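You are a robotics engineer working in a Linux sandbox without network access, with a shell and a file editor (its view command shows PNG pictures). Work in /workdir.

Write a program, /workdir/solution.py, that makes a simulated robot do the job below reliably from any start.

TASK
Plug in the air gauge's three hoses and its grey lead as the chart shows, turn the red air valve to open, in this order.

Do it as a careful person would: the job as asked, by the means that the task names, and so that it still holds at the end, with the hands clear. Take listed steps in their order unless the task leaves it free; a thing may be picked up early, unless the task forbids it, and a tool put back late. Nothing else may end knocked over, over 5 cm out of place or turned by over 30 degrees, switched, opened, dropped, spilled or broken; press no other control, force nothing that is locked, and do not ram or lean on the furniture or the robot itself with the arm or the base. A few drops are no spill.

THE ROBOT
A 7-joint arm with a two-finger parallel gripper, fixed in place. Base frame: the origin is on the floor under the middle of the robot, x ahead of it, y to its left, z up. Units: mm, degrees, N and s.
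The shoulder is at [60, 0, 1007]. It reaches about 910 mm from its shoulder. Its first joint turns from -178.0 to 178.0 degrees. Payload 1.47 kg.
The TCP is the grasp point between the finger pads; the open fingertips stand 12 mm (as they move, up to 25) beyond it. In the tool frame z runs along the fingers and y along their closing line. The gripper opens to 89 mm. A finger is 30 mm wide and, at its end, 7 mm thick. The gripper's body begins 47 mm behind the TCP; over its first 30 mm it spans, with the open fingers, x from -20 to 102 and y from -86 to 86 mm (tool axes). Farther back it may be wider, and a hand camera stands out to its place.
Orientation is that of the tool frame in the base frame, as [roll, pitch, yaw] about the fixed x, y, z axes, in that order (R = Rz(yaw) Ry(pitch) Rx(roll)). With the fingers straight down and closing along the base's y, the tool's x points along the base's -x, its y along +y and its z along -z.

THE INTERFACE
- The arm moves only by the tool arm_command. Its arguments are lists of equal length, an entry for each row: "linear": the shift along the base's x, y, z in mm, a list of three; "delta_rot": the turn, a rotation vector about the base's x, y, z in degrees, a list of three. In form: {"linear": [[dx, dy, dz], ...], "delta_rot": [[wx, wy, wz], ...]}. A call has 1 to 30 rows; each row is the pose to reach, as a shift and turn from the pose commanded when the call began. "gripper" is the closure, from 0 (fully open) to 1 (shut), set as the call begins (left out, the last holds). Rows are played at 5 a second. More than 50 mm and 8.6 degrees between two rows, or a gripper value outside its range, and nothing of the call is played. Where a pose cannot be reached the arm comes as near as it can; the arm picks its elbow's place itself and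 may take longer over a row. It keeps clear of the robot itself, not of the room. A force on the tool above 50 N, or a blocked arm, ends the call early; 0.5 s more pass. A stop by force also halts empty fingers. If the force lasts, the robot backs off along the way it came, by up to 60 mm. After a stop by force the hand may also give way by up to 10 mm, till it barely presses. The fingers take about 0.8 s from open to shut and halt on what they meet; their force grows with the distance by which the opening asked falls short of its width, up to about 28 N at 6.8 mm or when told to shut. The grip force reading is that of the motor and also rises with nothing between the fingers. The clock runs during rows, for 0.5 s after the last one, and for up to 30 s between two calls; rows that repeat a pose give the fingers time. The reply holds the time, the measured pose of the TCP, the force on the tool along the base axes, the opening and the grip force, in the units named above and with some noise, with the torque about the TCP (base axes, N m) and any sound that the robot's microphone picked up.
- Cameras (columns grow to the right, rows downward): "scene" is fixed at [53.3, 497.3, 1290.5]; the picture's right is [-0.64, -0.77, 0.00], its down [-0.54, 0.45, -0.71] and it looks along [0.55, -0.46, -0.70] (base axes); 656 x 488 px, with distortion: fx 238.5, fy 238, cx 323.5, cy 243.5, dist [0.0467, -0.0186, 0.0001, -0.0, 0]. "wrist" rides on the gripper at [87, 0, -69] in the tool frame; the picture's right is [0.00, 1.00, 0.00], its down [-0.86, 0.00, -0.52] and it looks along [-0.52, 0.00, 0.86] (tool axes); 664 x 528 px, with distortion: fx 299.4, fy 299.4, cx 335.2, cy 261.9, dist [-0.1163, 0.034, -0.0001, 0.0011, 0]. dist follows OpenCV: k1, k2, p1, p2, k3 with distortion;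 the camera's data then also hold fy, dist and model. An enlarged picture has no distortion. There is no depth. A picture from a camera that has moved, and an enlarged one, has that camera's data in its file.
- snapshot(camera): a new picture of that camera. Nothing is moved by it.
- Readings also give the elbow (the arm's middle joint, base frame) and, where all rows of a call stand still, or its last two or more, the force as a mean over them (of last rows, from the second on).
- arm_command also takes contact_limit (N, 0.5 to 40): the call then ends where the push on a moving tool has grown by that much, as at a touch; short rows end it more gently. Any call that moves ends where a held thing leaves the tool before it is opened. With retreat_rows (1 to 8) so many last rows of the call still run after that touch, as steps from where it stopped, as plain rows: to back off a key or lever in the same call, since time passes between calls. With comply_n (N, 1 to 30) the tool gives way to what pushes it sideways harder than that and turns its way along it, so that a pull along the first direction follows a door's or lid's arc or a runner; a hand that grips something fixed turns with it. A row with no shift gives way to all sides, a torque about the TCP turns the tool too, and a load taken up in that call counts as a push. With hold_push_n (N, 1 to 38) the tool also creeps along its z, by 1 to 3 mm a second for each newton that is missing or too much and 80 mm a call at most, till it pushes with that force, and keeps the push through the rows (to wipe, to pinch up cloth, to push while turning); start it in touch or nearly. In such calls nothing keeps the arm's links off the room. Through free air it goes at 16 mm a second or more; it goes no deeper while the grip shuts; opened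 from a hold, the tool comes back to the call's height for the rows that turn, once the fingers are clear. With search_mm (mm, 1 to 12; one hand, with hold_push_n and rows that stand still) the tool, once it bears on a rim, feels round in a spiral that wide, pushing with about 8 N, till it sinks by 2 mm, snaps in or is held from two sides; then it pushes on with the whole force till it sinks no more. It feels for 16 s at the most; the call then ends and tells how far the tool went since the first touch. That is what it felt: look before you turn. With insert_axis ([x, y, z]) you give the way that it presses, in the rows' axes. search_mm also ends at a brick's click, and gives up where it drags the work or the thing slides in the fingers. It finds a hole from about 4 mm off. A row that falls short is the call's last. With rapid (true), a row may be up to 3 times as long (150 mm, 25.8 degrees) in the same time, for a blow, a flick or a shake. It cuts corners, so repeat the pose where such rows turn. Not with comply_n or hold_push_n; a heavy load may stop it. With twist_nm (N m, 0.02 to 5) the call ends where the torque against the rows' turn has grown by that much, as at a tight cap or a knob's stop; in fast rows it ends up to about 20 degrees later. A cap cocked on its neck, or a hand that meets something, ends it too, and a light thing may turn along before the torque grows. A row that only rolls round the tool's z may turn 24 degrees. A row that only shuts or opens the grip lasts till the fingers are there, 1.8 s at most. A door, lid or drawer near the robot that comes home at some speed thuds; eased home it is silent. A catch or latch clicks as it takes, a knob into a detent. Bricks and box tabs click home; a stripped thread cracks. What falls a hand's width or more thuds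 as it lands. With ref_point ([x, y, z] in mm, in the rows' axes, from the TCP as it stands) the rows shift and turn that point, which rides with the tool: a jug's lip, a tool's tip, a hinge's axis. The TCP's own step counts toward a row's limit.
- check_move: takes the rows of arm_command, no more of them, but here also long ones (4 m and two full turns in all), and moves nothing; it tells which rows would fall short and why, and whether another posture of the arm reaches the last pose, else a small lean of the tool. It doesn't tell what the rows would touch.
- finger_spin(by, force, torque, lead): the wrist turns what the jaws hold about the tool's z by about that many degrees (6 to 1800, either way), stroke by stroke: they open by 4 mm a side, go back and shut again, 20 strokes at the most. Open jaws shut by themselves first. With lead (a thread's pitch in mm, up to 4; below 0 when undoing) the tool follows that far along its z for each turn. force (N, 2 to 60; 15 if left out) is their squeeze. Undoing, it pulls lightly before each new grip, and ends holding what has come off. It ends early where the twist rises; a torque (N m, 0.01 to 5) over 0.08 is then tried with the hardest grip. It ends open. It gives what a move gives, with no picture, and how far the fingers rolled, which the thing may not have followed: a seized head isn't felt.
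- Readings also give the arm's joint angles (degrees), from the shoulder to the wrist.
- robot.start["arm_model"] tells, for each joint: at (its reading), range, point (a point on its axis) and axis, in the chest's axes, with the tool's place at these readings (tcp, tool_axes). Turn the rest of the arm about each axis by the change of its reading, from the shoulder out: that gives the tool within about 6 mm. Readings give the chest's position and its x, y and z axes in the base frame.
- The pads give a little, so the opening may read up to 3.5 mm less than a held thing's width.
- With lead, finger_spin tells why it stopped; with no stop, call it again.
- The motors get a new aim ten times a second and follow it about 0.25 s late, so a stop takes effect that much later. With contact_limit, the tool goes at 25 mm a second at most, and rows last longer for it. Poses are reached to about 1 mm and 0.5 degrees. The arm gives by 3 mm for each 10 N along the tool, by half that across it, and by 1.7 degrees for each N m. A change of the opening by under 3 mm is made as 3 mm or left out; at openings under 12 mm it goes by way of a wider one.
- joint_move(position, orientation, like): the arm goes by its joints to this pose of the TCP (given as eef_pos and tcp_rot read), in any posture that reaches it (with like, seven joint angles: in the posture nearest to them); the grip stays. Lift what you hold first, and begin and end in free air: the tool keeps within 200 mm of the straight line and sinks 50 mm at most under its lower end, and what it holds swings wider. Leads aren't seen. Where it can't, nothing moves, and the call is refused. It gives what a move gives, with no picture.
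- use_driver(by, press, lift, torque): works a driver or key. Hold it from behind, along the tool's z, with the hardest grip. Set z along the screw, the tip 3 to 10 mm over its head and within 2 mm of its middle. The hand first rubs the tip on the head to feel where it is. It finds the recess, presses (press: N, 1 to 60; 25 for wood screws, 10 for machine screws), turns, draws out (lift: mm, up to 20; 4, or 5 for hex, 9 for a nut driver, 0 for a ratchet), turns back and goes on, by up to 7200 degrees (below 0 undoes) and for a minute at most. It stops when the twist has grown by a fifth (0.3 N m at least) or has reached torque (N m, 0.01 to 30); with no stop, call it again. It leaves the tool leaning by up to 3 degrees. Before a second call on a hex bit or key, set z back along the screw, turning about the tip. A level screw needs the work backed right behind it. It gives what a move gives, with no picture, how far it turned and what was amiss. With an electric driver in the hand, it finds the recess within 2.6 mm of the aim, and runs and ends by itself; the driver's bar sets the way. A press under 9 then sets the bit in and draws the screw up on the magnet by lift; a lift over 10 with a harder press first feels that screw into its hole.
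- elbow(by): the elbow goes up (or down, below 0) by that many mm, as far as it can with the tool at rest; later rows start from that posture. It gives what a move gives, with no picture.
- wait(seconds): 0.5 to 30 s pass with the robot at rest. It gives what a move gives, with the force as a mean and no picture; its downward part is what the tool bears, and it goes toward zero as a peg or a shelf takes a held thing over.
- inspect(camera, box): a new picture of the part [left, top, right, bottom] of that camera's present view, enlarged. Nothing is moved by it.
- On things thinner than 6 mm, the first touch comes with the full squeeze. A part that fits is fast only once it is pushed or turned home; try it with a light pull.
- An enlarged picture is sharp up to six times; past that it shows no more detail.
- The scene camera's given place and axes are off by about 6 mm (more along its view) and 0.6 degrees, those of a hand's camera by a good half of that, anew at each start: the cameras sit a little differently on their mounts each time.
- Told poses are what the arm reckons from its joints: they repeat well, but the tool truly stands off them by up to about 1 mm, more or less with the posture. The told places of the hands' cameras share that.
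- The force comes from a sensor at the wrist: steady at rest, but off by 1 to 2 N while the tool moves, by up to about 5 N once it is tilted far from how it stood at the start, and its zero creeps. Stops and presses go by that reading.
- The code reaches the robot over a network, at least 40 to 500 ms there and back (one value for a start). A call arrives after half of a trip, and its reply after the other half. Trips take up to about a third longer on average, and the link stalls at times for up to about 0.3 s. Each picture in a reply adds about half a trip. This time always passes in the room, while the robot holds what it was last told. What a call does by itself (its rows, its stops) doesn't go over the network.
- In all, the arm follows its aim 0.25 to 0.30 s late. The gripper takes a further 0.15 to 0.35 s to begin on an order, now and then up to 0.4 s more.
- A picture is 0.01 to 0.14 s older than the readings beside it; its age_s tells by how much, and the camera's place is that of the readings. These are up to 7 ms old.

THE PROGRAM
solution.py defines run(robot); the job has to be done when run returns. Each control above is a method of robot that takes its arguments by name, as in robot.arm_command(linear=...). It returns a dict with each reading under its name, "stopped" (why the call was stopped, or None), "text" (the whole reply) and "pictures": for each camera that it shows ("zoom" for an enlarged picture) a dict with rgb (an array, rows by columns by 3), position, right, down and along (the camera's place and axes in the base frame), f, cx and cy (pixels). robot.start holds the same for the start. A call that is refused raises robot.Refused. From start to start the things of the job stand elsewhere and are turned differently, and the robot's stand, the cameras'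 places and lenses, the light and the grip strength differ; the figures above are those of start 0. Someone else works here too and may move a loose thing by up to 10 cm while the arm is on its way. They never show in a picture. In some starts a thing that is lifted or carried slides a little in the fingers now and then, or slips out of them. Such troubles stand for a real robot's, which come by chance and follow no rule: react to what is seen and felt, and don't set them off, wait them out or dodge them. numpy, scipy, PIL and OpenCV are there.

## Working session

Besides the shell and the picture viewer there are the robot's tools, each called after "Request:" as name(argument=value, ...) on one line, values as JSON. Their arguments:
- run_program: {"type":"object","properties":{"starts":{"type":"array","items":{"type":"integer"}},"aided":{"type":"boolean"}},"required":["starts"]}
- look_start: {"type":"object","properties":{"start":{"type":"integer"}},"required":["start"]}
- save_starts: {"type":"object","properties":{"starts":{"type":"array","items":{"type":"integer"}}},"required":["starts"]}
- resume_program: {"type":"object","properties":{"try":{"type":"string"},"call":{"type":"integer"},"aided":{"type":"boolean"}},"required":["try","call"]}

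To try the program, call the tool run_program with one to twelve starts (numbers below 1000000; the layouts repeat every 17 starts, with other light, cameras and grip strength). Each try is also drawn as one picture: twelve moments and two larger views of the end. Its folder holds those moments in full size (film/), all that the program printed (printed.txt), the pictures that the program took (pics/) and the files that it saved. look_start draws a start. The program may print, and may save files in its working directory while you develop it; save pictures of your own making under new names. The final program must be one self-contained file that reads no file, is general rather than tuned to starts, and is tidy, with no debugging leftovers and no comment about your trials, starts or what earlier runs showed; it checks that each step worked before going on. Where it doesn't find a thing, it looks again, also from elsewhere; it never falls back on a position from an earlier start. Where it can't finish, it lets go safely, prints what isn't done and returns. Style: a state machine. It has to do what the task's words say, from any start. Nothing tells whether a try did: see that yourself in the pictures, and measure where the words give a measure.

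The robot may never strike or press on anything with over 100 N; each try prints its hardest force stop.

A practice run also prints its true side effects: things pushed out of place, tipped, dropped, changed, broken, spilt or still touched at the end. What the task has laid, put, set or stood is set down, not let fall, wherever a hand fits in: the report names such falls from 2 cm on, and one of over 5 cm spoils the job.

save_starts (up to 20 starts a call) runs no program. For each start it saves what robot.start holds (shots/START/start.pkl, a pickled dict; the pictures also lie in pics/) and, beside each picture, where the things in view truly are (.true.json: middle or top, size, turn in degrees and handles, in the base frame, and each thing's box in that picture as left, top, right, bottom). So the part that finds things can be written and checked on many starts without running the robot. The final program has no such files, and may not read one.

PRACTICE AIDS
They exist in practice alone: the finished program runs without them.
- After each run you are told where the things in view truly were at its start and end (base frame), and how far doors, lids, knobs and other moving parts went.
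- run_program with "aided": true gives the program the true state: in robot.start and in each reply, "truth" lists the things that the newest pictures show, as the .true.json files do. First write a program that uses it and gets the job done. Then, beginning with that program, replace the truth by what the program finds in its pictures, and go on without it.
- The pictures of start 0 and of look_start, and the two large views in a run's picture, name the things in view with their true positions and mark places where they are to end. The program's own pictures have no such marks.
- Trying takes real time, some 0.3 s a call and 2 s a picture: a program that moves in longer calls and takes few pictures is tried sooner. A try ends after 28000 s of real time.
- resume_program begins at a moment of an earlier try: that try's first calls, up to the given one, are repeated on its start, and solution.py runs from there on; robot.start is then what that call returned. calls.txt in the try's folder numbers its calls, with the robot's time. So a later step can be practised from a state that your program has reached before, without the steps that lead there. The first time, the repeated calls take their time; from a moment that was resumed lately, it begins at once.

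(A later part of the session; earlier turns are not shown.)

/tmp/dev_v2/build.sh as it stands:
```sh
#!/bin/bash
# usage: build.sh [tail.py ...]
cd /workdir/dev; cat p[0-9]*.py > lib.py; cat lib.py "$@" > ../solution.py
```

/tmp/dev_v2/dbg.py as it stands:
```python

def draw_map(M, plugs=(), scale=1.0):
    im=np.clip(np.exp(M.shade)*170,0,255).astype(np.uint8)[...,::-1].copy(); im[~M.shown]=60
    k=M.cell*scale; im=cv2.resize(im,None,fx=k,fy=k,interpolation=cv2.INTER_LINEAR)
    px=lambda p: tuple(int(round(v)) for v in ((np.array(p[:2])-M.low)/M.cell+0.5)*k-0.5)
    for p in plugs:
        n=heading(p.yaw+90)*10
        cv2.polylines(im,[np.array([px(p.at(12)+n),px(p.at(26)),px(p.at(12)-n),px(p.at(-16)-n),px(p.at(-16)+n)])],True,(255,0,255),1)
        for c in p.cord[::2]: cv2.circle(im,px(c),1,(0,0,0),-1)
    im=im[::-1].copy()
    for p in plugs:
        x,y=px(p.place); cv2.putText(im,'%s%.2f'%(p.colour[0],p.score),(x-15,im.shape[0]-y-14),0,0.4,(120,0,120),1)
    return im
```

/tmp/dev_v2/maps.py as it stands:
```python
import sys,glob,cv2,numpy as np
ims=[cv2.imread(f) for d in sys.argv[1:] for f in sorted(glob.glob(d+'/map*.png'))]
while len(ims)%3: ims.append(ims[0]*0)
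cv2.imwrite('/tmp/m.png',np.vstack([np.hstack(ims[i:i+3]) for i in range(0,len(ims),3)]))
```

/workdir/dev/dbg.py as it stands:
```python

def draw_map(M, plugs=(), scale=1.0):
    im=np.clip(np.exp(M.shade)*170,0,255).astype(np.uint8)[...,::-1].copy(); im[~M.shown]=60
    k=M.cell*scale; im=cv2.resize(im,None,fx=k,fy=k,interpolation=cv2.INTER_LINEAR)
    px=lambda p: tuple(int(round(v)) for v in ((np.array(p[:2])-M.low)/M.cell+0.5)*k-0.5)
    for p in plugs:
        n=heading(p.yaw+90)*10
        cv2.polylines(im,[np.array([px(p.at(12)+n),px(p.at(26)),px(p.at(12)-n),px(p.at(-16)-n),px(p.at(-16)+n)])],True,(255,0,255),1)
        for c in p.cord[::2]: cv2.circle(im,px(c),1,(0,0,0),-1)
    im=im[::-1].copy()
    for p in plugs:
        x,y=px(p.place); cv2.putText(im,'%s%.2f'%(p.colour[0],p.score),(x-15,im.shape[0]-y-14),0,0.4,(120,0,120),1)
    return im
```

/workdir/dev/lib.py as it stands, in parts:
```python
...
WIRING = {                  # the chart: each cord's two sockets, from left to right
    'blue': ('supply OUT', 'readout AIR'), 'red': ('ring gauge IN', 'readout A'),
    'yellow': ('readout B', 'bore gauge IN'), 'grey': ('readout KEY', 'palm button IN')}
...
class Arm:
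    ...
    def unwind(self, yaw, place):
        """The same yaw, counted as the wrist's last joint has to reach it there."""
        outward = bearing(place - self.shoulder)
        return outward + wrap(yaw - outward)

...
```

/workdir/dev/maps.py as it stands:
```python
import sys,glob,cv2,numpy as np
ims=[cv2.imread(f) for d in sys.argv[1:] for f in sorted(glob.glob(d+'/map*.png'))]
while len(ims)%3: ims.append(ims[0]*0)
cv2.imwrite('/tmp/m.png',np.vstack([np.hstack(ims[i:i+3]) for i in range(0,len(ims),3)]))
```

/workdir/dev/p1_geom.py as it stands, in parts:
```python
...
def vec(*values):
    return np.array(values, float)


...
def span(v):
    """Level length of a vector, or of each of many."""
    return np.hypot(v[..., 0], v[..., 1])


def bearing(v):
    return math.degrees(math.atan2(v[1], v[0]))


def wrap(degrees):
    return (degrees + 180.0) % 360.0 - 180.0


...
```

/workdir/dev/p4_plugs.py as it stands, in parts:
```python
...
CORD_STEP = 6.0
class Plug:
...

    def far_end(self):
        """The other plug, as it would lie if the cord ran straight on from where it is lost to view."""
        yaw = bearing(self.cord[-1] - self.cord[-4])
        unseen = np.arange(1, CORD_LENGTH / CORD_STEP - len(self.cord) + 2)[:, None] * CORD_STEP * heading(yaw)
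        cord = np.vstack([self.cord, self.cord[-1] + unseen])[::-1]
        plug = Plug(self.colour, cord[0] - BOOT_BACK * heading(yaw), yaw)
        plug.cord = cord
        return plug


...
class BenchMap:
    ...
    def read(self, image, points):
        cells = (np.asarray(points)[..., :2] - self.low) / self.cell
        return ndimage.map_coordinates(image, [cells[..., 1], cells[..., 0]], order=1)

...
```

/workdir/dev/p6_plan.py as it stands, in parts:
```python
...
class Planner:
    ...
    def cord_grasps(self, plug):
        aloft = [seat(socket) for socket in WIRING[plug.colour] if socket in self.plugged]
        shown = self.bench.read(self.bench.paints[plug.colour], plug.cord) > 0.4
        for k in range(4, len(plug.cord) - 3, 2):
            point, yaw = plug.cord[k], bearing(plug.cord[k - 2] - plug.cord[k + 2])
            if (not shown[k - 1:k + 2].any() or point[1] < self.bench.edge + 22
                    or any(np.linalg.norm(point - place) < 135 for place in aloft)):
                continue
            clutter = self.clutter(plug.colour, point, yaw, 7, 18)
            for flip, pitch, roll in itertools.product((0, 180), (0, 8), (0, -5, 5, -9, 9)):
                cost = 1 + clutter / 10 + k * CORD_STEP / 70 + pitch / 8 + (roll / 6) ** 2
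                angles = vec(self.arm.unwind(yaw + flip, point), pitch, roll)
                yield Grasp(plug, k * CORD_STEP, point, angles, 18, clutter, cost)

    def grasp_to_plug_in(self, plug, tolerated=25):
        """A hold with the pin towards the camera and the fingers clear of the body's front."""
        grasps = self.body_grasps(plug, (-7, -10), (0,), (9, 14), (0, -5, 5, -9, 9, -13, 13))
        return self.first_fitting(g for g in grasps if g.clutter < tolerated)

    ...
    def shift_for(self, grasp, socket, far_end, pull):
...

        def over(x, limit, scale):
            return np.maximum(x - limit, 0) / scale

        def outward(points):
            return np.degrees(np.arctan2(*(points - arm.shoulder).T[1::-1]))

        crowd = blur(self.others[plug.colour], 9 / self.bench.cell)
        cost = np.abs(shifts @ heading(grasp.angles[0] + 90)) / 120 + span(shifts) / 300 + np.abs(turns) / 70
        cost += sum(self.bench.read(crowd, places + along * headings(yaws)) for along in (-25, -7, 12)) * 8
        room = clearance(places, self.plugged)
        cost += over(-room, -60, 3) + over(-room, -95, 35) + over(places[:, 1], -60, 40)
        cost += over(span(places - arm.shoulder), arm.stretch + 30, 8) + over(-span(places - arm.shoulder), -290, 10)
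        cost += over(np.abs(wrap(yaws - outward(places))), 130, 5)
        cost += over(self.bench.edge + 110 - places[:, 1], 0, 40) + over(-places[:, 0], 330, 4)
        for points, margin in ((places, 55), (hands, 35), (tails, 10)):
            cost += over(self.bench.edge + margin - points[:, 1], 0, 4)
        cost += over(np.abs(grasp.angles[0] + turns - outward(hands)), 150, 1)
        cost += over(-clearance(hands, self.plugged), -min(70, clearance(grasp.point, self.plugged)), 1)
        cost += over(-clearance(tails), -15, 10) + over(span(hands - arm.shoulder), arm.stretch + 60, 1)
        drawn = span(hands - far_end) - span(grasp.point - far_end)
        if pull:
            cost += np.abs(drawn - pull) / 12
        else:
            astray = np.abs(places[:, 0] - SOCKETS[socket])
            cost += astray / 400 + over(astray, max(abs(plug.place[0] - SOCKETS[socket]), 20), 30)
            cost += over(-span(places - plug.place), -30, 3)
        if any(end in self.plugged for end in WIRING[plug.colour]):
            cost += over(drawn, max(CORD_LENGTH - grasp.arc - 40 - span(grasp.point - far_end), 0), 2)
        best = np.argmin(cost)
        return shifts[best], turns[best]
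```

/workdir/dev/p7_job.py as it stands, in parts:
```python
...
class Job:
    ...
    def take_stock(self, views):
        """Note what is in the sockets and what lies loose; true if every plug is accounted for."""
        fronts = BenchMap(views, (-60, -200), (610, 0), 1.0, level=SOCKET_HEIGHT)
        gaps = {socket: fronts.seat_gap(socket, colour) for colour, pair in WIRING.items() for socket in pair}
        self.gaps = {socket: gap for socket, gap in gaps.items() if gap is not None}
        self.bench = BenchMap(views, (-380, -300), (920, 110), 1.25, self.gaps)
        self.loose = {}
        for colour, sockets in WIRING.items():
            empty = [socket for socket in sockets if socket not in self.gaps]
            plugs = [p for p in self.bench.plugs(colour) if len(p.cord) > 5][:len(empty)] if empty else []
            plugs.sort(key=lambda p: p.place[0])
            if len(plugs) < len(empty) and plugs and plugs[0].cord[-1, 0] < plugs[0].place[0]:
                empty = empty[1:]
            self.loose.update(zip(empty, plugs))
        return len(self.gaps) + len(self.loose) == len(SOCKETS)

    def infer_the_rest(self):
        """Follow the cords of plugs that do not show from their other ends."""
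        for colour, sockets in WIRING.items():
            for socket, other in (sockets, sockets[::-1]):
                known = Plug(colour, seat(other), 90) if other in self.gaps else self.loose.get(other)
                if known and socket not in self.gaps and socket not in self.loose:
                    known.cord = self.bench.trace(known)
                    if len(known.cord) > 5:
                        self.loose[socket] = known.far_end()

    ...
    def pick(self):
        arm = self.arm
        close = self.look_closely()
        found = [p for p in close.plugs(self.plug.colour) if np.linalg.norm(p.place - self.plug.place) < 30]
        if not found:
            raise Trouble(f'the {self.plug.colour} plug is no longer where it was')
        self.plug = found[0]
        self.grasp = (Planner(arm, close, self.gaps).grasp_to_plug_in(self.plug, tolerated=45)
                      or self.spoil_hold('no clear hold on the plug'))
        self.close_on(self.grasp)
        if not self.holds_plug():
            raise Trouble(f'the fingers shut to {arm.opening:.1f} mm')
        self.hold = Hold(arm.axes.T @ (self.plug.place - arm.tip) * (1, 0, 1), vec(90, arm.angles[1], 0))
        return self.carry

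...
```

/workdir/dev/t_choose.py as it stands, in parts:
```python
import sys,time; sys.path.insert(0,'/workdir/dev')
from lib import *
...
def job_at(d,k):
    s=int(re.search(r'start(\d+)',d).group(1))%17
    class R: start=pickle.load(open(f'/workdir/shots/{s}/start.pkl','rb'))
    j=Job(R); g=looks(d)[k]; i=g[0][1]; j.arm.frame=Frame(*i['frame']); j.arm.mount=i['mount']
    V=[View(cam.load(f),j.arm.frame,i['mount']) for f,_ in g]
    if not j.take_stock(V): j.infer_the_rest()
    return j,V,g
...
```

View /tmp/m.png

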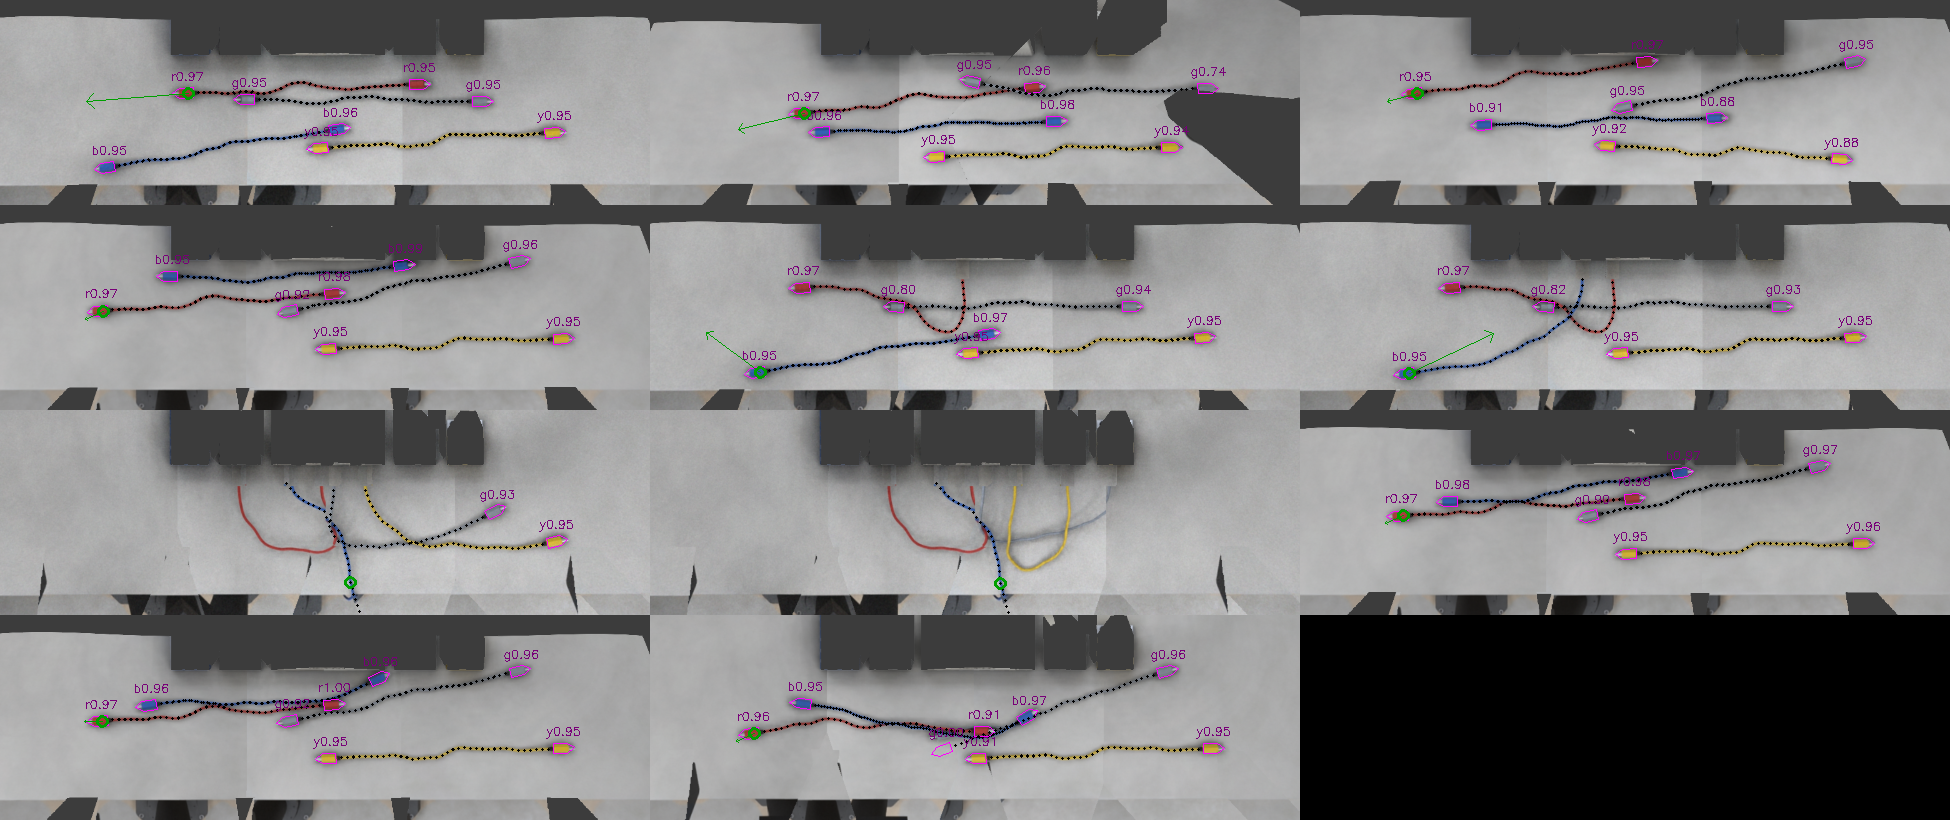

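```bash
cd /workdir && python3 - <<'E'
import sys; sys.path.insert(0,'dev')
from t_choose import *
j,V,g=job_at('runs/014_start6',13)
im=draw_map(j.bench,j.loose.values(),1.5)[:,800:1700]
w=cv2.resize(cv2.imread(g[1][0]),None,fx=im.shape[0]/528,fy=im.shape[0]/528)
cv2.imwrite('/tmp/m.png',np.hstack([im,w]))
E
```

```text
(no output)
```

View /tmp/m.png

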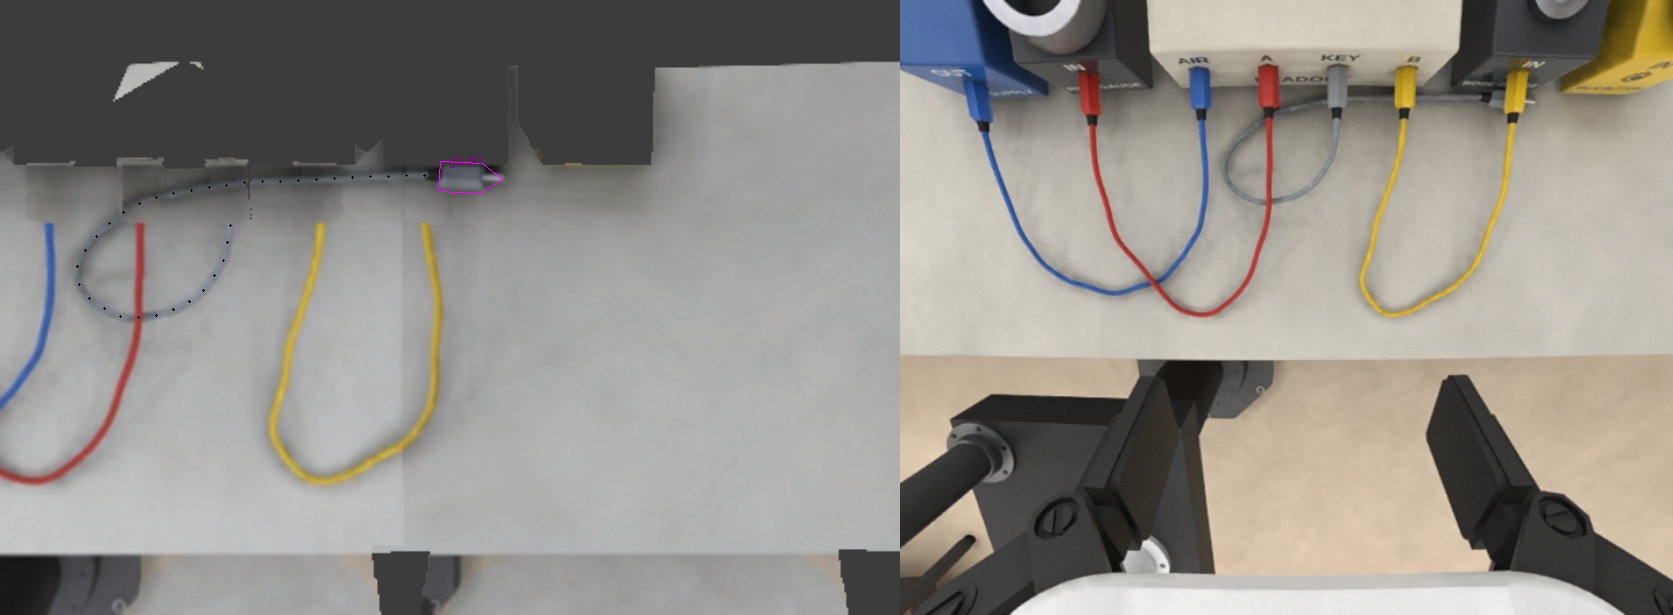

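```bash
cd /workdir && cat > dev/ed.py <<'E'
def sub(f,a,b,n=1):
    f='/workdir/dev/'+f; s=open(f).read(); assert s.count(a)>=1,(f,a); open(f,'w').write(s.replace(a,b,n))
def cut(f,a,z,b):
    f='/workdir/dev/'+f; s=open(f).read(); i=s.index(a); j=s.index(z,i) if z else len(s); open(f,'w').write(s[:i]+b+s[j:])
E
python3 - <<'E'
import sys; sys.path.insert(0,'/workdir/dev')
from ed import *
sub('p4_plugs.py','''    def far_end(self):''','''    def uncurled(self, socket):
        """This plug, with its yaw so counted that turning it to the socket puts no curl in its cord."""
        away = 180 if socket == WIRING[self.colour][0] else 0
        self.yaw = away + wrap(self.yaw - away)
        return self

    def far_end(self):''')
sub('p7_job.py',"self.loose.update(zip(empty, plugs))","self.loose.update({socket: plug.uncurled(socket) for socket, plug in zip(empty, plugs)})")
sub('p7_job.py',"known.far_end()","known.far_end().uncurled(socket)")
sub('p7_job.py',"self.plug = found[0]","self.plug = found[0].uncurled(self.socket)")
sub('p6_plan.py',"if g.clutter < tolerated)","if g.clutter < tolerated and abs(g.angles[0] - plug.yaw) < 1)")
sub('p6_plan.py',"over(np.abs(wrap(yaws - outward(places))), 130, 5)","over(np.abs(yaws - outward(places)), 135, 5)")
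sub('p6_plan.py',"span(shifts) / 300","span(shifts) / 200")
sub('p6_plan.py',"astray / 400","astray / 900")
sub('p6_plan.py','''                cost = 1 + clutter / 10 + k * CORD_STEP / 70 + pitch / 8 + (roll / 6) ** 2
                angles = vec(self.arm.unwind(yaw + flip, point), pitch, roll)
''','''                angles = vec(self.arm.unwind(yaw + flip, point), pitch, roll)
                cost = (1 + clutter / 10 + k * CORD_STEP / 70 + pitch / 8 + (roll / 6) ** 2
                        + abs(angles[0] - bearing(point - self.arm.shoulder)) / 300)
''')
E
dev/build.sh dbg.py x_full.py; python3 dev/t_choose.py runs/014_start0:{0,2,6} runs/014_start6:{0,6,7,8}
```

```text
runs/014_start0:0 shift {('pull', 'ring gauge IN'): 1} [ -2. -77.   7.] 0 [182.   9.   0.] 0 (array([-204.,  -16.,    0.]), np.float64(0.0)) t 1.1 0.1 0.0
runs/014_start0:2 shift {('rescue', 'supply OUT'): 1} [-160. -227.    7.] 0 [188.   9.   0.] 0 (array([36., 80.,  0.]), np.float64(0.0)) t 1.0 0.0 0.0
runs/014_start0:6 haul {('haul', 'supply OUT'): 1} [ 321. -236.    2.] 168.0 [101.   0.   0.] 0 None t 1.1 0.0 0.0
runs/014_start6:0 shift {('pull', 'ring gauge IN'): 1} [-174. -102.    7.] 0 [185.   9.   0.] 0 (array([-36., -16.,   0.]), np.float64(0.0)) t 0.9 0.1 0.0
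runs/014_start6:6 shift {('rescue', 'palm button IN'): 1} [173. -91.   2.] 336.0 [59.  0.  0.] 124 (array([ 12., -16.,   0.]), np.float64(-40.0)) t 0.8 0.5 0.0
runs/014_start6:7 shift {('take', 'readout KEY'): 1} [ 166. -197.    7.] 0 [87.  9.  0.] 0 (array([48., 48.,  0.]), np.float64(-70.0)) t 0.7 0.5 0.0
runs/014_start6:8 shift {('rescue', 'palm button IN'): 1} [ 195. -158.    2.] 384.0 [96.  0.  0.] 1 (array([0., 0., 0.]), np.float64(-40.0)) t 0.8 0.2 0.0
```

Request:
run_program(starts=[0,6,10,13,15,4])

```text
start 0: the program ran to its end; ended at 674 s after 419 calls; force stops 0; side effects: none; picture: runs/015_start0/film.png
truly, at the start (base frame, mm): blue hose middle [295.0, 239.0, 743.0]; blue hose plug middle [105.0, 375.0, 747.0], turned 54.0 degrees; blue hose plug middle [485.0, 102.0, 747.0], turned 54.0 degrees; red hose middle [492.0, 210.0, 743.0]; red hose plug middle [320.0, 369.0, 747.0], turned 47.0 degrees; red hose plug middle [663.0, 51.0, 747.0], turned 47.0 degrees; yellow hose middle [607.0, -53.0, 743.0]; yellow hose plug middle [431.0, 101.0, 747.0], turned 49.0 degrees; yellow hose plug middle [783.0, -207.0, 747.0], turned 49.0 degrees; grey lead middle [562.0, 106.0, 743.0]; grey lead plug middle [398.0, 273.0, 747.0], turned 44.0 degrees; grey lead plug middle [726.0, -61.0, 747.0], turned 44.0 degrees; red air valve middle [450.0, 486.0, 825.0], turned to 0.0 degrees (shut 0.0, open 90.0)
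truly, at the end (base frame, mm): blue hose middle [357.0, 260.0, 760.0]; blue hose plug middle [373.0, 409.0, 780.0], turned -45.0 degrees; blue hose plug middle [509.0, 272.0, 780.0], turned 135.0 degrees; red hose middle [411.0, 204.0, 759.0]; red hose plug middle [444.0, 338.0, 780.0], turned -45.0 degrees; red hose plug middle [548.0, 234.0, 780.0], turned 135.0 degrees; yellow hose middle [565.0, 45.0, 760.0]; yellow hose plug middle [626.0, 156.0, 780.0], turned -45.0 degrees; yellow hose plug middle [691.0, 90.0, 780.0], turned 135.0 degrees; grey lead middle [597.0, 33.0, 759.0]; grey lead plug middle [587.0, 195.0, 780.0], turned -45.0 degrees; grey lead plug middle [762.0, 20.0, 780.0], turned 135.0 degrees; red air valve middle [451.0, 485.0, 825.0], turned to 90.0 degrees (shut 0.0, open 90.0)
truly, parts that move: red air valve turns from 0 (shut) to 90 (open) degrees: 0 at the start, 0 to 90 on the way, 90 at the end
pick: no clear hold on the plug
all is plugged in and the air is on

start 6: the program ran to its end; ended at 921 s after 534 calls; force stops 0; side effects: none; picture: runs/015_start6/film.png
truly, at the start (base frame, mm): blue hose middle [216.0, 534.0, 743.0]; blue hose plug middle [-17.0, 531.0, 747.0], turned 89.0 degrees; blue hose plug middle [450.0, 552.0, 747.0], turned 97.0 degrees; red hose middle [78.0, 480.0, 743.0]; red hose plug middle [-156.0, 462.0, 747.0], turned 94.0 degrees; red hose plug middle [311.0, 497.0, 747.0], turned 94.0 degrees; yellow hose middle [533.0, 396.0, 743.0]; yellow hose plug middle [299.0, 386.0, 747.0], turned 92.0 degrees; yellow hose plug middle [767.0, 406.0, 747.0], turned 92.0 degrees; grey lead middle [452.0, 511.0, 743.0]; grey lead plug middle [223.0, 461.0, 747.0], turned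 102.0 degrees; grey lead plug middle [681.0, 560.0, 747.0], turned 102.0 degrees; red air valve middle [24.0, 662.0, 825.0], turned to 0.0 degrees (shut 0.0, open 90.0)
truly, at the end (base frame, mm): blue hose middle [118.0, 437.0, 760.0]; blue hose plug middle [25.0, 553.0, 780.0], turned -1.0 degrees; blue hose plug middle [218.0, 553.0, 780.0], turned 180.0 degrees; red hose middle [196.0, 434.0, 760.0]; red hose plug middle [125.0, 553.0, 780.0], turned -1.0 degrees; red hose plug middle [273.0, 553.0, 780.0], turned -180.0 degrees; yellow hose middle [419.0, 431.0, 760.0]; yellow hose plug middle [383.0, 553.0, 780.0], turned -1.0 degrees; yellow hose plug middle [475.0, 553.0, 780.0], turned -180.0 degrees; grey lead middle [449.0, 445.0, 759.0]; grey lead plug middle [328.0, 553.0, 780.0], turned 0.0 degrees; grey lead plug middle [575.0, 553.0, 780.0], turned 180.0 degrees; red air valve middle [26.0, 662.0, 825.0], turned to 90.0 degrees (shut 0.0, open 90.0)
truly, parts that move: red air valve turns from 0 (shut) to 90 (open) degrees: 0 at the start, 0 to 90 on the way, 90 at the end
carry: stopped on the way to the socket
carry: stopped on the way to the socket
all is plugged in and the air is on

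start 10: the program ran to its end; ended at 957 s after 565 calls; force stops 0; side effects: none; picture: runs/015_start10/film.png
truly, at the start (base frame, mm): blue hose middle [214.0, 365.0, 745.0]; blue hose plug middle [-19.0, 390.0, 747.0], turned 86.0 degrees; blue hose plug middle [446.0, 336.0, 747.0], turned 84.0 degrees; red hose middle [99.0, 462.0, 743.0]; red hose plug middle [-134.0, 435.0, 747.0], turned 96.0 degrees; red hose plug middle [331.0, 487.0, 747.0], turned 96.0 degrees; yellow hose middle [487.0, 380.0, 744.0]; yellow hose plug middle [271.0, 460.0, 747.0], turned 60.0 degrees; yellow hose plug middle [717.0, 342.0, 747.0], turned 85.0 degrees; grey lead middle [367.0, 387.0, 743.0]; grey lead plug middle [140.0, 337.0, 747.0], turned 98.0 degrees; grey lead plug middle [595.0, 439.0, 747.0], turned 102.0 degrees; red air valve middle [24.0, 612.0, 825.0], turned to 0.0 degrees (shut 0.0, open 90.0)
truly, at the end (base frame, mm): blue hose middle [174.0, 421.0, 769.0]; blue hose plug middle [25.0, 503.0, 780.0], turned 1.0 degrees; blue hose plug middle [218.0, 503.0, 780.0], turned -179.0 degrees; red hose middle [215.0, 391.0, 757.0]; red hose plug middle [125.0, 503.0, 780.0], turned 0.0 degrees; red hose plug middle [273.0, 503.0, 780.0], turned -180.0 degrees; yellow hose middle [418.0, 381.0, 760.0]; yellow hose plug middle [383.0, 503.0, 780.0], turned 0.0 degrees; yellow hose plug middle [475.0, 503.0, 780.0], turned -180.0 degrees; grey lead middle [414.0, 430.0, 761.0]; grey lead plug middle [327.0, 503.0, 780.0], turned -1.0 degrees; grey lead plug middle [575.0, 503.0, 780.0], turned 179.0 degrees; red air valve middle [26.0, 612.0, 825.0], turned to 90.0 degrees (shut 0.0, open 90.0)
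truly, parts that move: red air valve turns from 0 (shut) to 90 (open) degrees: 0 at the start, 0 to 90 on the way, 90 at the end
all is plugged in and the air is on

start 13: the program ran to its end; ended at 810 s after 489 calls; force stops 0; side effects: none; picture: runs/015_start13/film.png
truly, at the start (base frame, mm): blue hose middle [86.0, 450.0, 743.0]; blue hose plug middle [-148.0, 469.0, 747.0], turned 85.0 degrees; blue hose plug middle [319.0, 431.0, 747.0], turned 85.0 degrees; red hose middle [207.0, 527.0, 743.0]; red hose plug middle [-27.0, 528.0, 747.0], turned 90.0 degrees; red hose plug middle [440.0, 529.0, 747.0], turned 91.0 degrees; yellow hose middle [503.0, 497.0, 744.0]; yellow hose plug middle [277.0, 553.0, 748.0], turned 72.0 degrees; yellow hose plug middle [733.0, 451.0, 747.0], turned 79.0 degrees; grey lead middle [389.0, 402.0, 743.0]; grey lead plug middle [162.0, 346.0, 747.0], turned 104.0 degrees; grey lead plug middle [617.0, 458.0, 747.0], turned 104.0 degrees; red air valve middle [24.0, 662.0, 825.0], turned to 0.0 degrees (shut 0.0, open 90.0)
truly, at the end (base frame, mm): blue hose middle [119.0, 437.0, 760.0]; blue hose plug middle [25.0, 553.0, 780.0], turned -1.0 degrees; blue hose plug middle [218.0, 553.0, 780.0], turned 180.0 degrees; red hose middle [195.0, 436.0, 760.0]; red hose plug middle [125.0, 553.0, 780.0], turned 0.0 degrees; red hose plug middle [273.0, 553.0, 780.0], turned -180.0 degrees; yellow hose middle [416.0, 431.0, 760.0]; yellow hose plug middle [383.0, 553.0, 780.0], turned 0.0 degrees; yellow hose plug middle [475.0, 553.0, 780.0], turned -180.0 degrees; grey lead middle [450.0, 445.0, 759.0]; grey lead plug middle [328.0, 553.0, 780.0], turned 0.0 degrees; grey lead plug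 middle [575.0, 553.0, 780.0], turned 180.0 degrees; red air valve middle [26.0, 662.0, 825.0], turned to 90.0 degrees (shut 0.0, open 90.0)
truly, parts that move: red air valve turns from 0 (shut) to 90 (open) degrees: 0 at the start, 0 to 90 on the way, 90 at the end
all is plugged in and the air is on

start 15: the program ran to its end; ended at 1022 s after 555 calls; force stops 0; side effects: none; picture: runs/015_start15/film.png
truly, at the start (base frame, mm): blue hose middle [263.0, 331.0, 743.0]; blue hose plug middle [30.0, 326.0, 747.0], turned 91.0 degrees; blue hose plug middle [497.0, 335.0, 747.0], turned 91.0 degrees; red hose middle [163.0, 433.0, 745.0]; red hose plug middle [-66.0, 386.0, 747.0], turned 99.0 degrees; red hose plug middle [387.0, 501.0, 748.0], turned 110.0 degrees; yellow hose middle [481.0, 455.0, 743.0]; yellow hose plug middle [256.0, 399.0, 747.0], turned 97.0 degrees; yellow hose plug middle [705.0, 512.0, 747.0], turned 97.0 degrees; grey lead middle [482.0, 441.0, 745.0]; grey lead plug middle [252.0, 482.0, 747.0], turned 83.0 degrees; grey lead plug middle [714.0, 424.0, 747.0], turned 96.0 degrees; red air valve middle [74.0, 612.0, 825.0], turned to 0.0 degrees (shut 0.0, open 90.0)
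truly, at the end (base frame, mm): blue hose middle [168.0, 387.0, 759.0]; blue hose plug middle [75.0, 503.0, 780.0], turned 0.0 degrees; blue hose plug middle [268.0, 503.0, 780.0], turned -180.0 degrees; red hose middle [249.0, 384.0, 760.0]; red hose plug middle [175.0, 503.0, 780.0], turned 0.0 degrees; red hose plug middle [323.0, 503.0, 780.0], turned -180.0 degrees; yellow hose middle [463.0, 383.0, 761.0]; yellow hose plug middle [433.0, 503.0, 780.0], turned 0.0 degrees; yellow hose plug middle [525.0, 503.0, 780.0], turned -180.0 degrees; grey lead middle [501.0, 394.0, 763.0]; grey lead plug middle [378.0, 502.0, 780.0], turned 0.0 degrees; grey lead plug middle [625.0, 503.0, 780.0], turned -180.0 degrees; red air valve middle [76.0, 612.0, 825.0], turned to 90.0 degrees (shut 0.0, open 90.0)
truly, parts that move: red air valve turns from 0 (shut) to 90 (open) degrees: 0 at the start, 0 to 90 on the way, 90 at the end
all is plugged in and the air is on

start 4: the program ran to its end; ended at 918 s after 540 calls; force stops 0; side effects: none; picture: runs/015_start4/film.png
truly, at the start (base frame, mm): blue hose middle [98.0, 338.0, 743.0]; blue hose plug middle [-134.0, 308.0, 747.0], turned 97.0 degrees; blue hose plug middle [330.0, 368.0, 747.0], turned 97.0 degrees; red hose middle [220.0, 450.0, 743.0]; red hose plug middle [-14.0, 455.0, 747.0], turned 89.0 degrees; red hose plug middle [454.0, 444.0, 747.0], turned 89.0 degrees; yellow hose middle [386.0, 392.0, 743.0]; yellow hose plug middle [153.0, 399.0, 747.0], turned 84.0 degrees; yellow hose plug middle [618.0, 385.0, 747.0], turned 83.0 degrees; grey lead middle [495.0, 389.0, 745.0]; grey lead plug middle [280.0, 470.0, 748.0], turned 58.0 degrees; grey lead plug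 middle [726.0, 367.0, 747.0], turned 92.0 degrees; red air valve middle [24.0, 612.0, 825.0], turned to 0.0 degrees (shut 0.0, open 90.0)
truly, at the end (base frame, mm): blue hose middle [119.0, 386.0, 762.0]; blue hose plug middle [25.0, 503.0, 780.0], turned 0.0 degrees; blue hose plug middle [218.0, 503.0, 780.0], turned 180.0 degrees; red hose middle [196.0, 385.0, 759.0]; red hose plug middle [125.0, 503.0, 780.0], turned 0.0 degrees; red hose plug middle [273.0, 503.0, 780.0], turned -180.0 degrees; yellow hose middle [419.0, 381.0, 760.0]; yellow hose plug middle [383.0, 503.0, 780.0], turned 0.0 degrees; yellow hose plug middle [475.0, 503.0, 780.0], turned 180.0 degrees; grey lead middle [450.0, 394.0, 762.0]; grey lead plug middle [328.0, 502.0, 780.0], turned 0.0 degrees; grey lead plug middle [575.0, 503.0, 780.0], turned 180.0 degrees; red air valve middle [26.0, 612.0, 825.0], turned to 90.0 degrees (shut 0.0, open 90.0)
truly, parts that move: red air valve turns from 0 (shut) to 90 (open) degrees: 0 at the start, 0 to 90 on the way, 90 at the end
shift: cannot reach the hold
shift: the fingers came down on something
take_aim: the plug sits badly in the fingers
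take_aim: the plug has left the fingers
carry: stopped on the way to the socket
all is plugged in and the air is on
```

```bash
cd /workdir; cp solution.py /tmp/sol_015.py; python3 dev/ins.py runs/015_start* | sed 's/ se\[.*//; s/ in d[0-9.]* e\[[^]]*\]//' | cut -c1-170; python3 dev/maps.py runs/015_start10
```

```text
runs/015_start0
  #27 shift ring IN red [-10 -77] 182 [182 9 0] move [-204 -16] 0.0 pull 207 expect [-214 -93]
  #44 shift OUT blue [-167 -225] 189 [189 9 0] move [-108 80] 0.0 pull 102 expect [-275 -145]
  #61 pick B yellow [259 -188] 184 [184 9 0] | [5.0 -1.2 -3.1 9.9 0.4 0.2] 0.69  F-15.5>d14.1 snap
  #98 pick KEY grey [113 -91] 182 [182 9 0] !!pick no clear hold on the plug
  #107 shift KEY grey [113 -91] 182 arc 84.0 [-10 0 0] move [36 -16] 0.0 pull 0 expect [149 -106]
  #125 pick KEY grey [149 -107] 181 [181 9 0] | [6.2 -1.6 -3.1 10.2 0.7 -0.1] 0.69  F-14.7>d14.3 snap
  #161 pick AIR blue [190 -162] -3 [-3 9 0] | [9.4 -1.4 -2.8 9.9 -0.3 -0.1] 0.67  F-17.5>d13.9 snap
  #200 pick A red [251 -68] 3 [3 9 5] | [11.3 -1.3 -2.7 9.5 -0.3 0.1] 0.69  F-16.6>d13.9 snap
  #238 pick ring IN red [-133 -103] 163 [163 9 0] | [5.2 -1.6 -3.8 9.8 0.5 0.4] 0.71  F-16.6>d14.2 snap
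  #276 pick OUT blue [-105 -185] 159 [159 9 0] | [5.4 -1.3 -3.6 9.9 0.6 -0.1] 0.71  F-17.2>d14.0 snap
  #314 pick bore IN yellow [728 -152] 12 [12 9 0] | [9.1 -1.4 -3.0 9.6 -0.1 0.8] 0.69  F-18.0>d14.8 snap
  #357 pick palm IN grey [647 -77] 27 [27 9 0] | [7.6 -1.4 -2.7 10.2 -0.1 0.7] 0.67  F-14.1>d13.9 snap
runs/015_start10
  #27 shift ring IN red [-158 -79] 187 [187 9 0] move [-60 16] 0.0 pull 58 expect [-218 -63]
  #44 shift OUT blue [-42 -124] 176 [176 9 0] move [-228 16] 0.0 pull 228 expect [-270 -108]
  #63 shift A red [246 -30] 4 arc 276.0 [194 0 0] move [-12 -32] -20.0 pull 0 expect [228 -93]
  #80 shift A red [224 -30] 24 arc 48.0 [27 0 0] move [0 -16] -40.0 pull 0 expect [230 -96]
  #100 pick B yellow [246 -54] 150 [150 9 -5] | [8.0 1.6 0.0 9.5 -1.5 -44.7] 0.69  F-16.5>d14.6 snap
  #138 shift KEY grey [113 -179] 193 arc 84.0 [7 0 0] move [12 16] -20.0 pull 0 expect [124 -129]
  #163 shift KEY grey [120 -148] 187 arc 96.0 [-2 0 0] move [0 0] -20.0 pull 0 expect [124 -111]
  #190 shift KEY grey [122 -145] 184 arc 96.0 [-4 0 0] move [0 0] -20.0 pull 0 expect [128 -108]
  #217 shift KEY grey [124 -140] 181 arc 96.0 [-6 0 0] move [0 0] -20.0 pull 0 expect [132 -104]
  #244 pick AIR blue [202 -148] -7 [-7 9 0] | [6.5 1.1 -5.8 19.8 -0.4 -0.1] 0.65  F-17.8>d14.0 snap
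  #284 pick A red [230 -93] -14 [-14 9 0] | [6.6 1.0 -3.5 8.1 -0.4 -0.3] 0.71  F-16.4>d13.7 snap
  #326 pick ring IN red [-130 -85] 159 [159 9 0] | [7.7 0.9 -2.8 8.6 -0.2 -1.6] 0.7  F-16.7>d14.3 snap
  #367 pick OUT blue [-100 -170] 154 [154 9 0] | [7.0 1.4 -2.5 9.6 0.4 -0.5] 0.71  F-17.5>d13.9 snap
  #407 pick bore IN yellow [695 -168] 18 [18 9 0] | [6.2 1.2 -3.1 9.7 -0.3 -0.3] 0.71  F-16.3>d13.8 snap
  #449 shift KEY grey [139 -65] 239 [59 9 9] move [0 -64] -40.0 pull 0 expect [136 -125]
  #466 pick KEY grey [138 -125] 220 [220 9 0] | [7.3 0.7 -2.6 13.2 0.3 -24.6] 0.58  F-15.2>d14.5 snap
  #505 pick palm IN grey [606 -71] -2 [-2 9 0] | [5.7 1.3 -2.9 10.0 -0.3 -0.5] 0.68  F-15.8>d13.9 snap
runs/015_start13
  #27 shift ring IN red [-51 -37] 180 [0 9 0] move [-168 -16] 0.0 pull 167 expect [-219 -53]
  #46 shift OUT blue [-173 -95] 175 [175 9 0] move [-96 16] 0.0 pull 99 expect [-269 -79]
  #63 shift KEY grey [136 -217] 194 [194 9 0] move [96 64] 0.0 pull 0 expect [232 -153]
  #88 shift A red [246 -33] 12 arc 96.0 [11 8 5] move [0 -32] -20.0 pull 0 expect [245 -99]
  #107 shift B yellow [178 -56] 173 arc 72.0 [-11 0 0] move [60 -16] 20.0 pull 0 expect [239 -104]
  #126 pick B yellow [240 -101] 190 [191 9 0] | [9.7 1.3 -3.2 9.8 0.1 -0.1] 0.69  F-17.6>d14.9 snap
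  #167 pick KEY grey [226 -149] 160 [160 9 0] | [7.7 1.5 -2.4 9.9 0.1 0.5] 0.67  F-14.3>d13.8 snap
  #206 pick AIR blue [194 -126] -5 [-5 9 0] | [5.8 1.6 -4.6 6.2 -0.3 -10.8] 0.71  F-15.9>d13.6 snap
  #250 pick A red [245 -52] 14 [14 9 5] | [5.7 1.3 -0.1 9.7 1.5 -14.1] 0.72  F-16.5>d14.0 snap
  #289 pick ring IN red [-128 -70] 156 [156 9 0] | [9.9 1.7 -3.0 9.1 0.8 1.8] 0.69  F-15.5>d14.7 snap
  #333 pick OUT blue [-105 -142] 150 [150 9 0] | [8.4 1.5 -2.9 9.8 0.4 0.5] 0.7  F-17.7>d13.8 snap
  #371 shift bore IN yellow [720 -47] 14 arc 132.0 [21 0 0] move [-180 -64] 0.0 pull 0 expect [540 -111]
  #388 pick bore IN yellow [547 -114] 50 [50 9 0] | [6.3 1.6 -3.7 11.2 -0.3 0.6] 0.71  F-16.9>d14.1 snap
  #433 pick palm IN grey [641 -98] 35 [35 9 5] | [8.4 1.2 0.3 9.5 1.4 -15.8] 0.63  F-14.6>d14.0 snap
runs/015_start15
  #27 shift ring IN red [-141 -128] 189 [189 9 0] move [-60 -16] 0.0 pull 64 expect [-201 -144]
  #44 shift OUT blue [-44 -188] 181 [181 9 0] move [-228 48] 0.0 pull 229 expect [-272 -140]
  #64 shift KEY grey [163 -32] 163 arc 96.0 [-14 0 0] move [60 -16] 20.0 pull 0 expect [217 -86]
  #81 shift bore IN yellow [629 -1] 8 arc 180.0 [26 8 5] move [-120 -64] -20.0 pull 0 expect [509 -105]
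  #100 pick B yellow [73 -165] 222 [222 9 0] | [10.2 -0.9 -4.7 9.1 0.4 29.2] 0.67  F-16.1>d14.0 snap
  #143 pick KEY grey [280 -143] 200 [200 9 0] | [7.5 -0.9 -3.6 9.5 0.5 -0.4] 0.71  F-13.7>d13.6 snap
  #181 pick AIR blue [176 -182] 4 [4 9 0] | [8.2 -0.9 -3.1 10.1 -0.6 1.0] 0.7  F-14.9>d13.6 snap
  #222 pick A red [259 -73] 3 [3 9 0] | [7.7 -0.5 -3.0 9.7 -0.5 -0.3] 0.72  F-16.2>d14.2 snap
  #262 shift ring IN red [-146 -146] 177 arc 96.0 [180 0 0] move [36 0] -20.0 pull 0 expect [-102 -110]
  #281 shift ring IN red [-107 -125] 168 arc 72.0 [171 0 0] move [96 -16] 0.0 pull 0 expect [-11 -141]
  #300 shift ring IN red [-24 -156] 145 arc 72.0 [158 0 0] move [60 16] 0.0 pull 0 expect [35 -141]
  #317 shift ring IN red [4 -180] 145 arc 72.0 [-19 0 0] move [48 32] 0.0 pull 0 expect [52 -150]
  #334 shift OUT blue [16 -178] 121 [121 9 0] move [-12 16] 0.0 pull 0 expect [-9 -141]
  #351 pick OUT blue [0 -164] 124 [124 9 0] | [7.0 -0.8 -3.8 14.0 0.2 -0.3] 0.72  F-16.4>d14.1 snap
  #393 shift bore IN yellow [678 -26] 27 arc 108.0 [33 0 0] move [-156 -80] 0.0 pull 0 expect [522 -106]
  #410 pick bore IN yellow [526 -103] 53 [53 9 0] | [8.0 -0.8 -3.1 9.4 -0.4 -0.4] 0.72  F-17.2>d14.5 snap
  #451 pick ring IN red [8 -205] 148 [148 9 0] | [4.7 -1.3 -3.9 9.6 0.1 0.3] 0.72  F-16.1>d13.1 snap
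  #493 pick palm IN grey [594 -171] 35 [35 9 0] | [8.7 -0.9 -3.3 9.4 -0.4 -0.5] 0.68  F-13.8>d14.4 snap
runs/015_start4
  #27 shift ring IN red [-38 -61] 179 [179 9 -9] move [-180 0] 0.0 pull 181 expect [-218 -61]
  #46 shift OUT blue [-158 -207] 187 [187 9 0] move [-120 64] 0.0 pull 111 expect [-278 -143] !!shift cannot reach the hold
  #61 shift OUT blue [-159 -207] 187 arc 24.0 [189 0 0] move [-120 64] 0.0 pull 111 expect [-279 -143] !!shift the fingers came down on somethin
  #75 shift OUT blue [-158 -207] 187 arc 36.0 [187 0 0] move [-120 48] 0.0 pull 112 expect [-278 -159]
  #94 pick B yellow [128 -116] 174 [175 9 0] | [5.9 -0.4 -4.1 9.7 -0.0 0.1] 0.75  F-16.6>d14.9 snap
  #134 shift KEY grey [172 -62] 161 arc 84.0 [-24 0 0] move [36 -16] 20.0 pull 0 expect [201 -112]
  #151 pick KEY grey [203 -118] 184 [184 9 0] | [5.6 0.1 -4.3 9.4 0.4 0.8] 0.7  F-13.0>d13.6 snap
  #189 pick AIR blue [185 -154] -2 [-2 9 0] | [5.4 0.1 -4.3 -14.6 -0.9 31.7] 0.62  !!take_aim the plug sits badly in the fin PUT move [0 32] 0.0 pull 0 expect [187 -123]
  #209 pick AIR blue [190 -120] 15 [15 9 0] | [6.6 0.2 -4.1 9.4 -0.7 0.1] 0.71  F-16.8>d13.8 snap
  #248 pick A red [246 -73] 4 [4 9 0] | [6.6 0.0 -4.4 9.4 -0.4 0.2] 0.73  BACK !!take_aim the plug has left the fingers
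  #278 shift ring IN red [-132 -79] 157 [157 9 0] move [-60 16] 0.0 pull 59 expect [-192 -63]
  #295 pick A red [265 -74] 9 [9 9 0] | [6.7 0.3 -3.9 9.7 -0.7 -0.2] 0.72  F-17.8>d14.5 snap
  #339 pick ring IN red [-131 -83] 159 [159 9 0] | [5.8 0.1 -3.9 10.1 -0.2 0.2] 0.73  F-19.8>d13.4 snap
  #383 pick OUT blue [-100 -199] 160 [160 9 0] !!carry stopped on the way to the socket
  #400 pick OUT blue [-106 -201] 159 [159 9 0] | [5.5 0.6 -1.8 9.5 -1.3 16.0] 0.7  F-16.8>d13.1 snap
  #441 pick bore IN yellow [668 -62] 39 [39 14 0] | [6.6 0.1 -0.8 10.6 -0.1 -29.7] 0.66  F-15.8>d15.6 snap
  #482 pick palm IN grey [606 -218] 11 [11 9 0] | [6.3 0.4 -4.5 9.5 -0.4 1.1] 0.69  F-15.3>d15.2 snap
runs/015_start6
  #27 shift ring IN red [-181 -103] 185 [185 9 0] move [-36 -16] 0.0 pull 37 expect [-217 -119]
  #44 shift OUT blue [-41 -33] 179 [-1 9 0] move [-228 -32] 0.0 pull 231 expect [-293 -65]
  #63 shift AIR blue [193 -36] 6 [6 9 16] move [-12 -96] 0.0 pull 0 expect [181 -132]
  #80 pick B yellow [276 -178] 183 [183 9 0] | [8.0 0.9 -2.8 10.3 0.6 -0.0] 0.7  F-15.7>d14.0 snap
  #121 pick KEY grey [199 -104] 193 [193 9 0] | [10.2 1.0 -2.7 9.7 0.7 1.3] 0.66  F-14.4>d14.5 snap
  #161 pick AIR blue [184 -133] -4 [-4 9 0] | [6.2 0.9 -3.1 9.7 -0.3 -0.3] 0.72  F-17.5>d13.9 snap
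  #201 pick A red [246 -70] 6 [6 9 0] !!carry stopped on the way to the socket
  #216 pick A red [253 -79] 5 [5 9 0] | [5.5 1.0 -3.3 9.8 -0.4 -0.4] 0.71  F-16.4>d13.9 snap
  #258 shift ring IN red [-146 -120] 170 [170 9 0] move [36 -16] 0.0 pull 0 expect [-118 -138]
  #275 pick ring IN red [-111 -138] 168 [168 9 0] | [8.1 0.8 -3.1 9.2 0.8 -0.2] 0.72  F-16.0>d14.3 snap
  #320 pick OUT blue [-97 -116] 138 [138 9 0] | [7.7 1.0 -2.9 9.9 0.5 -0.6] 0.7  F-17.4>d14.1 snap
  #362 shift bore IN yellow [732 -158] 8 arc 84.0 [-5 0 0] move [-168 16] 0.0 pull 0 expect [564 -143]
  #379 pick bore IN yellow [573 -133] 48 [47 9 0] !!carry stopped on the way to the socket
  #394 shift bore IN yellow [493 -93] 82 arc 24.0 [82 0 0] move [-36 -32] -40.0 pull 0 expect [488 -140]
  #413 pick bore IN yellow [516 -162] 48 [48 9 0] | [6.7 0.7 -4.2 8.1 -0.2 6.2] 0.72  F-17.3>d14.0 snap
  #458 shift palm IN grey [653 0] 35 arc 108.0 [28 0 0] move [-132 -80] -20.0 pull 0 expect [538 -116]
  #475 pick palm IN grey [552 -121] 50 [50 9 0] | [6.4 0.7 -3.0 9.6 0.2 0.3] 0.7  F-14.6>d13.8 snap
```

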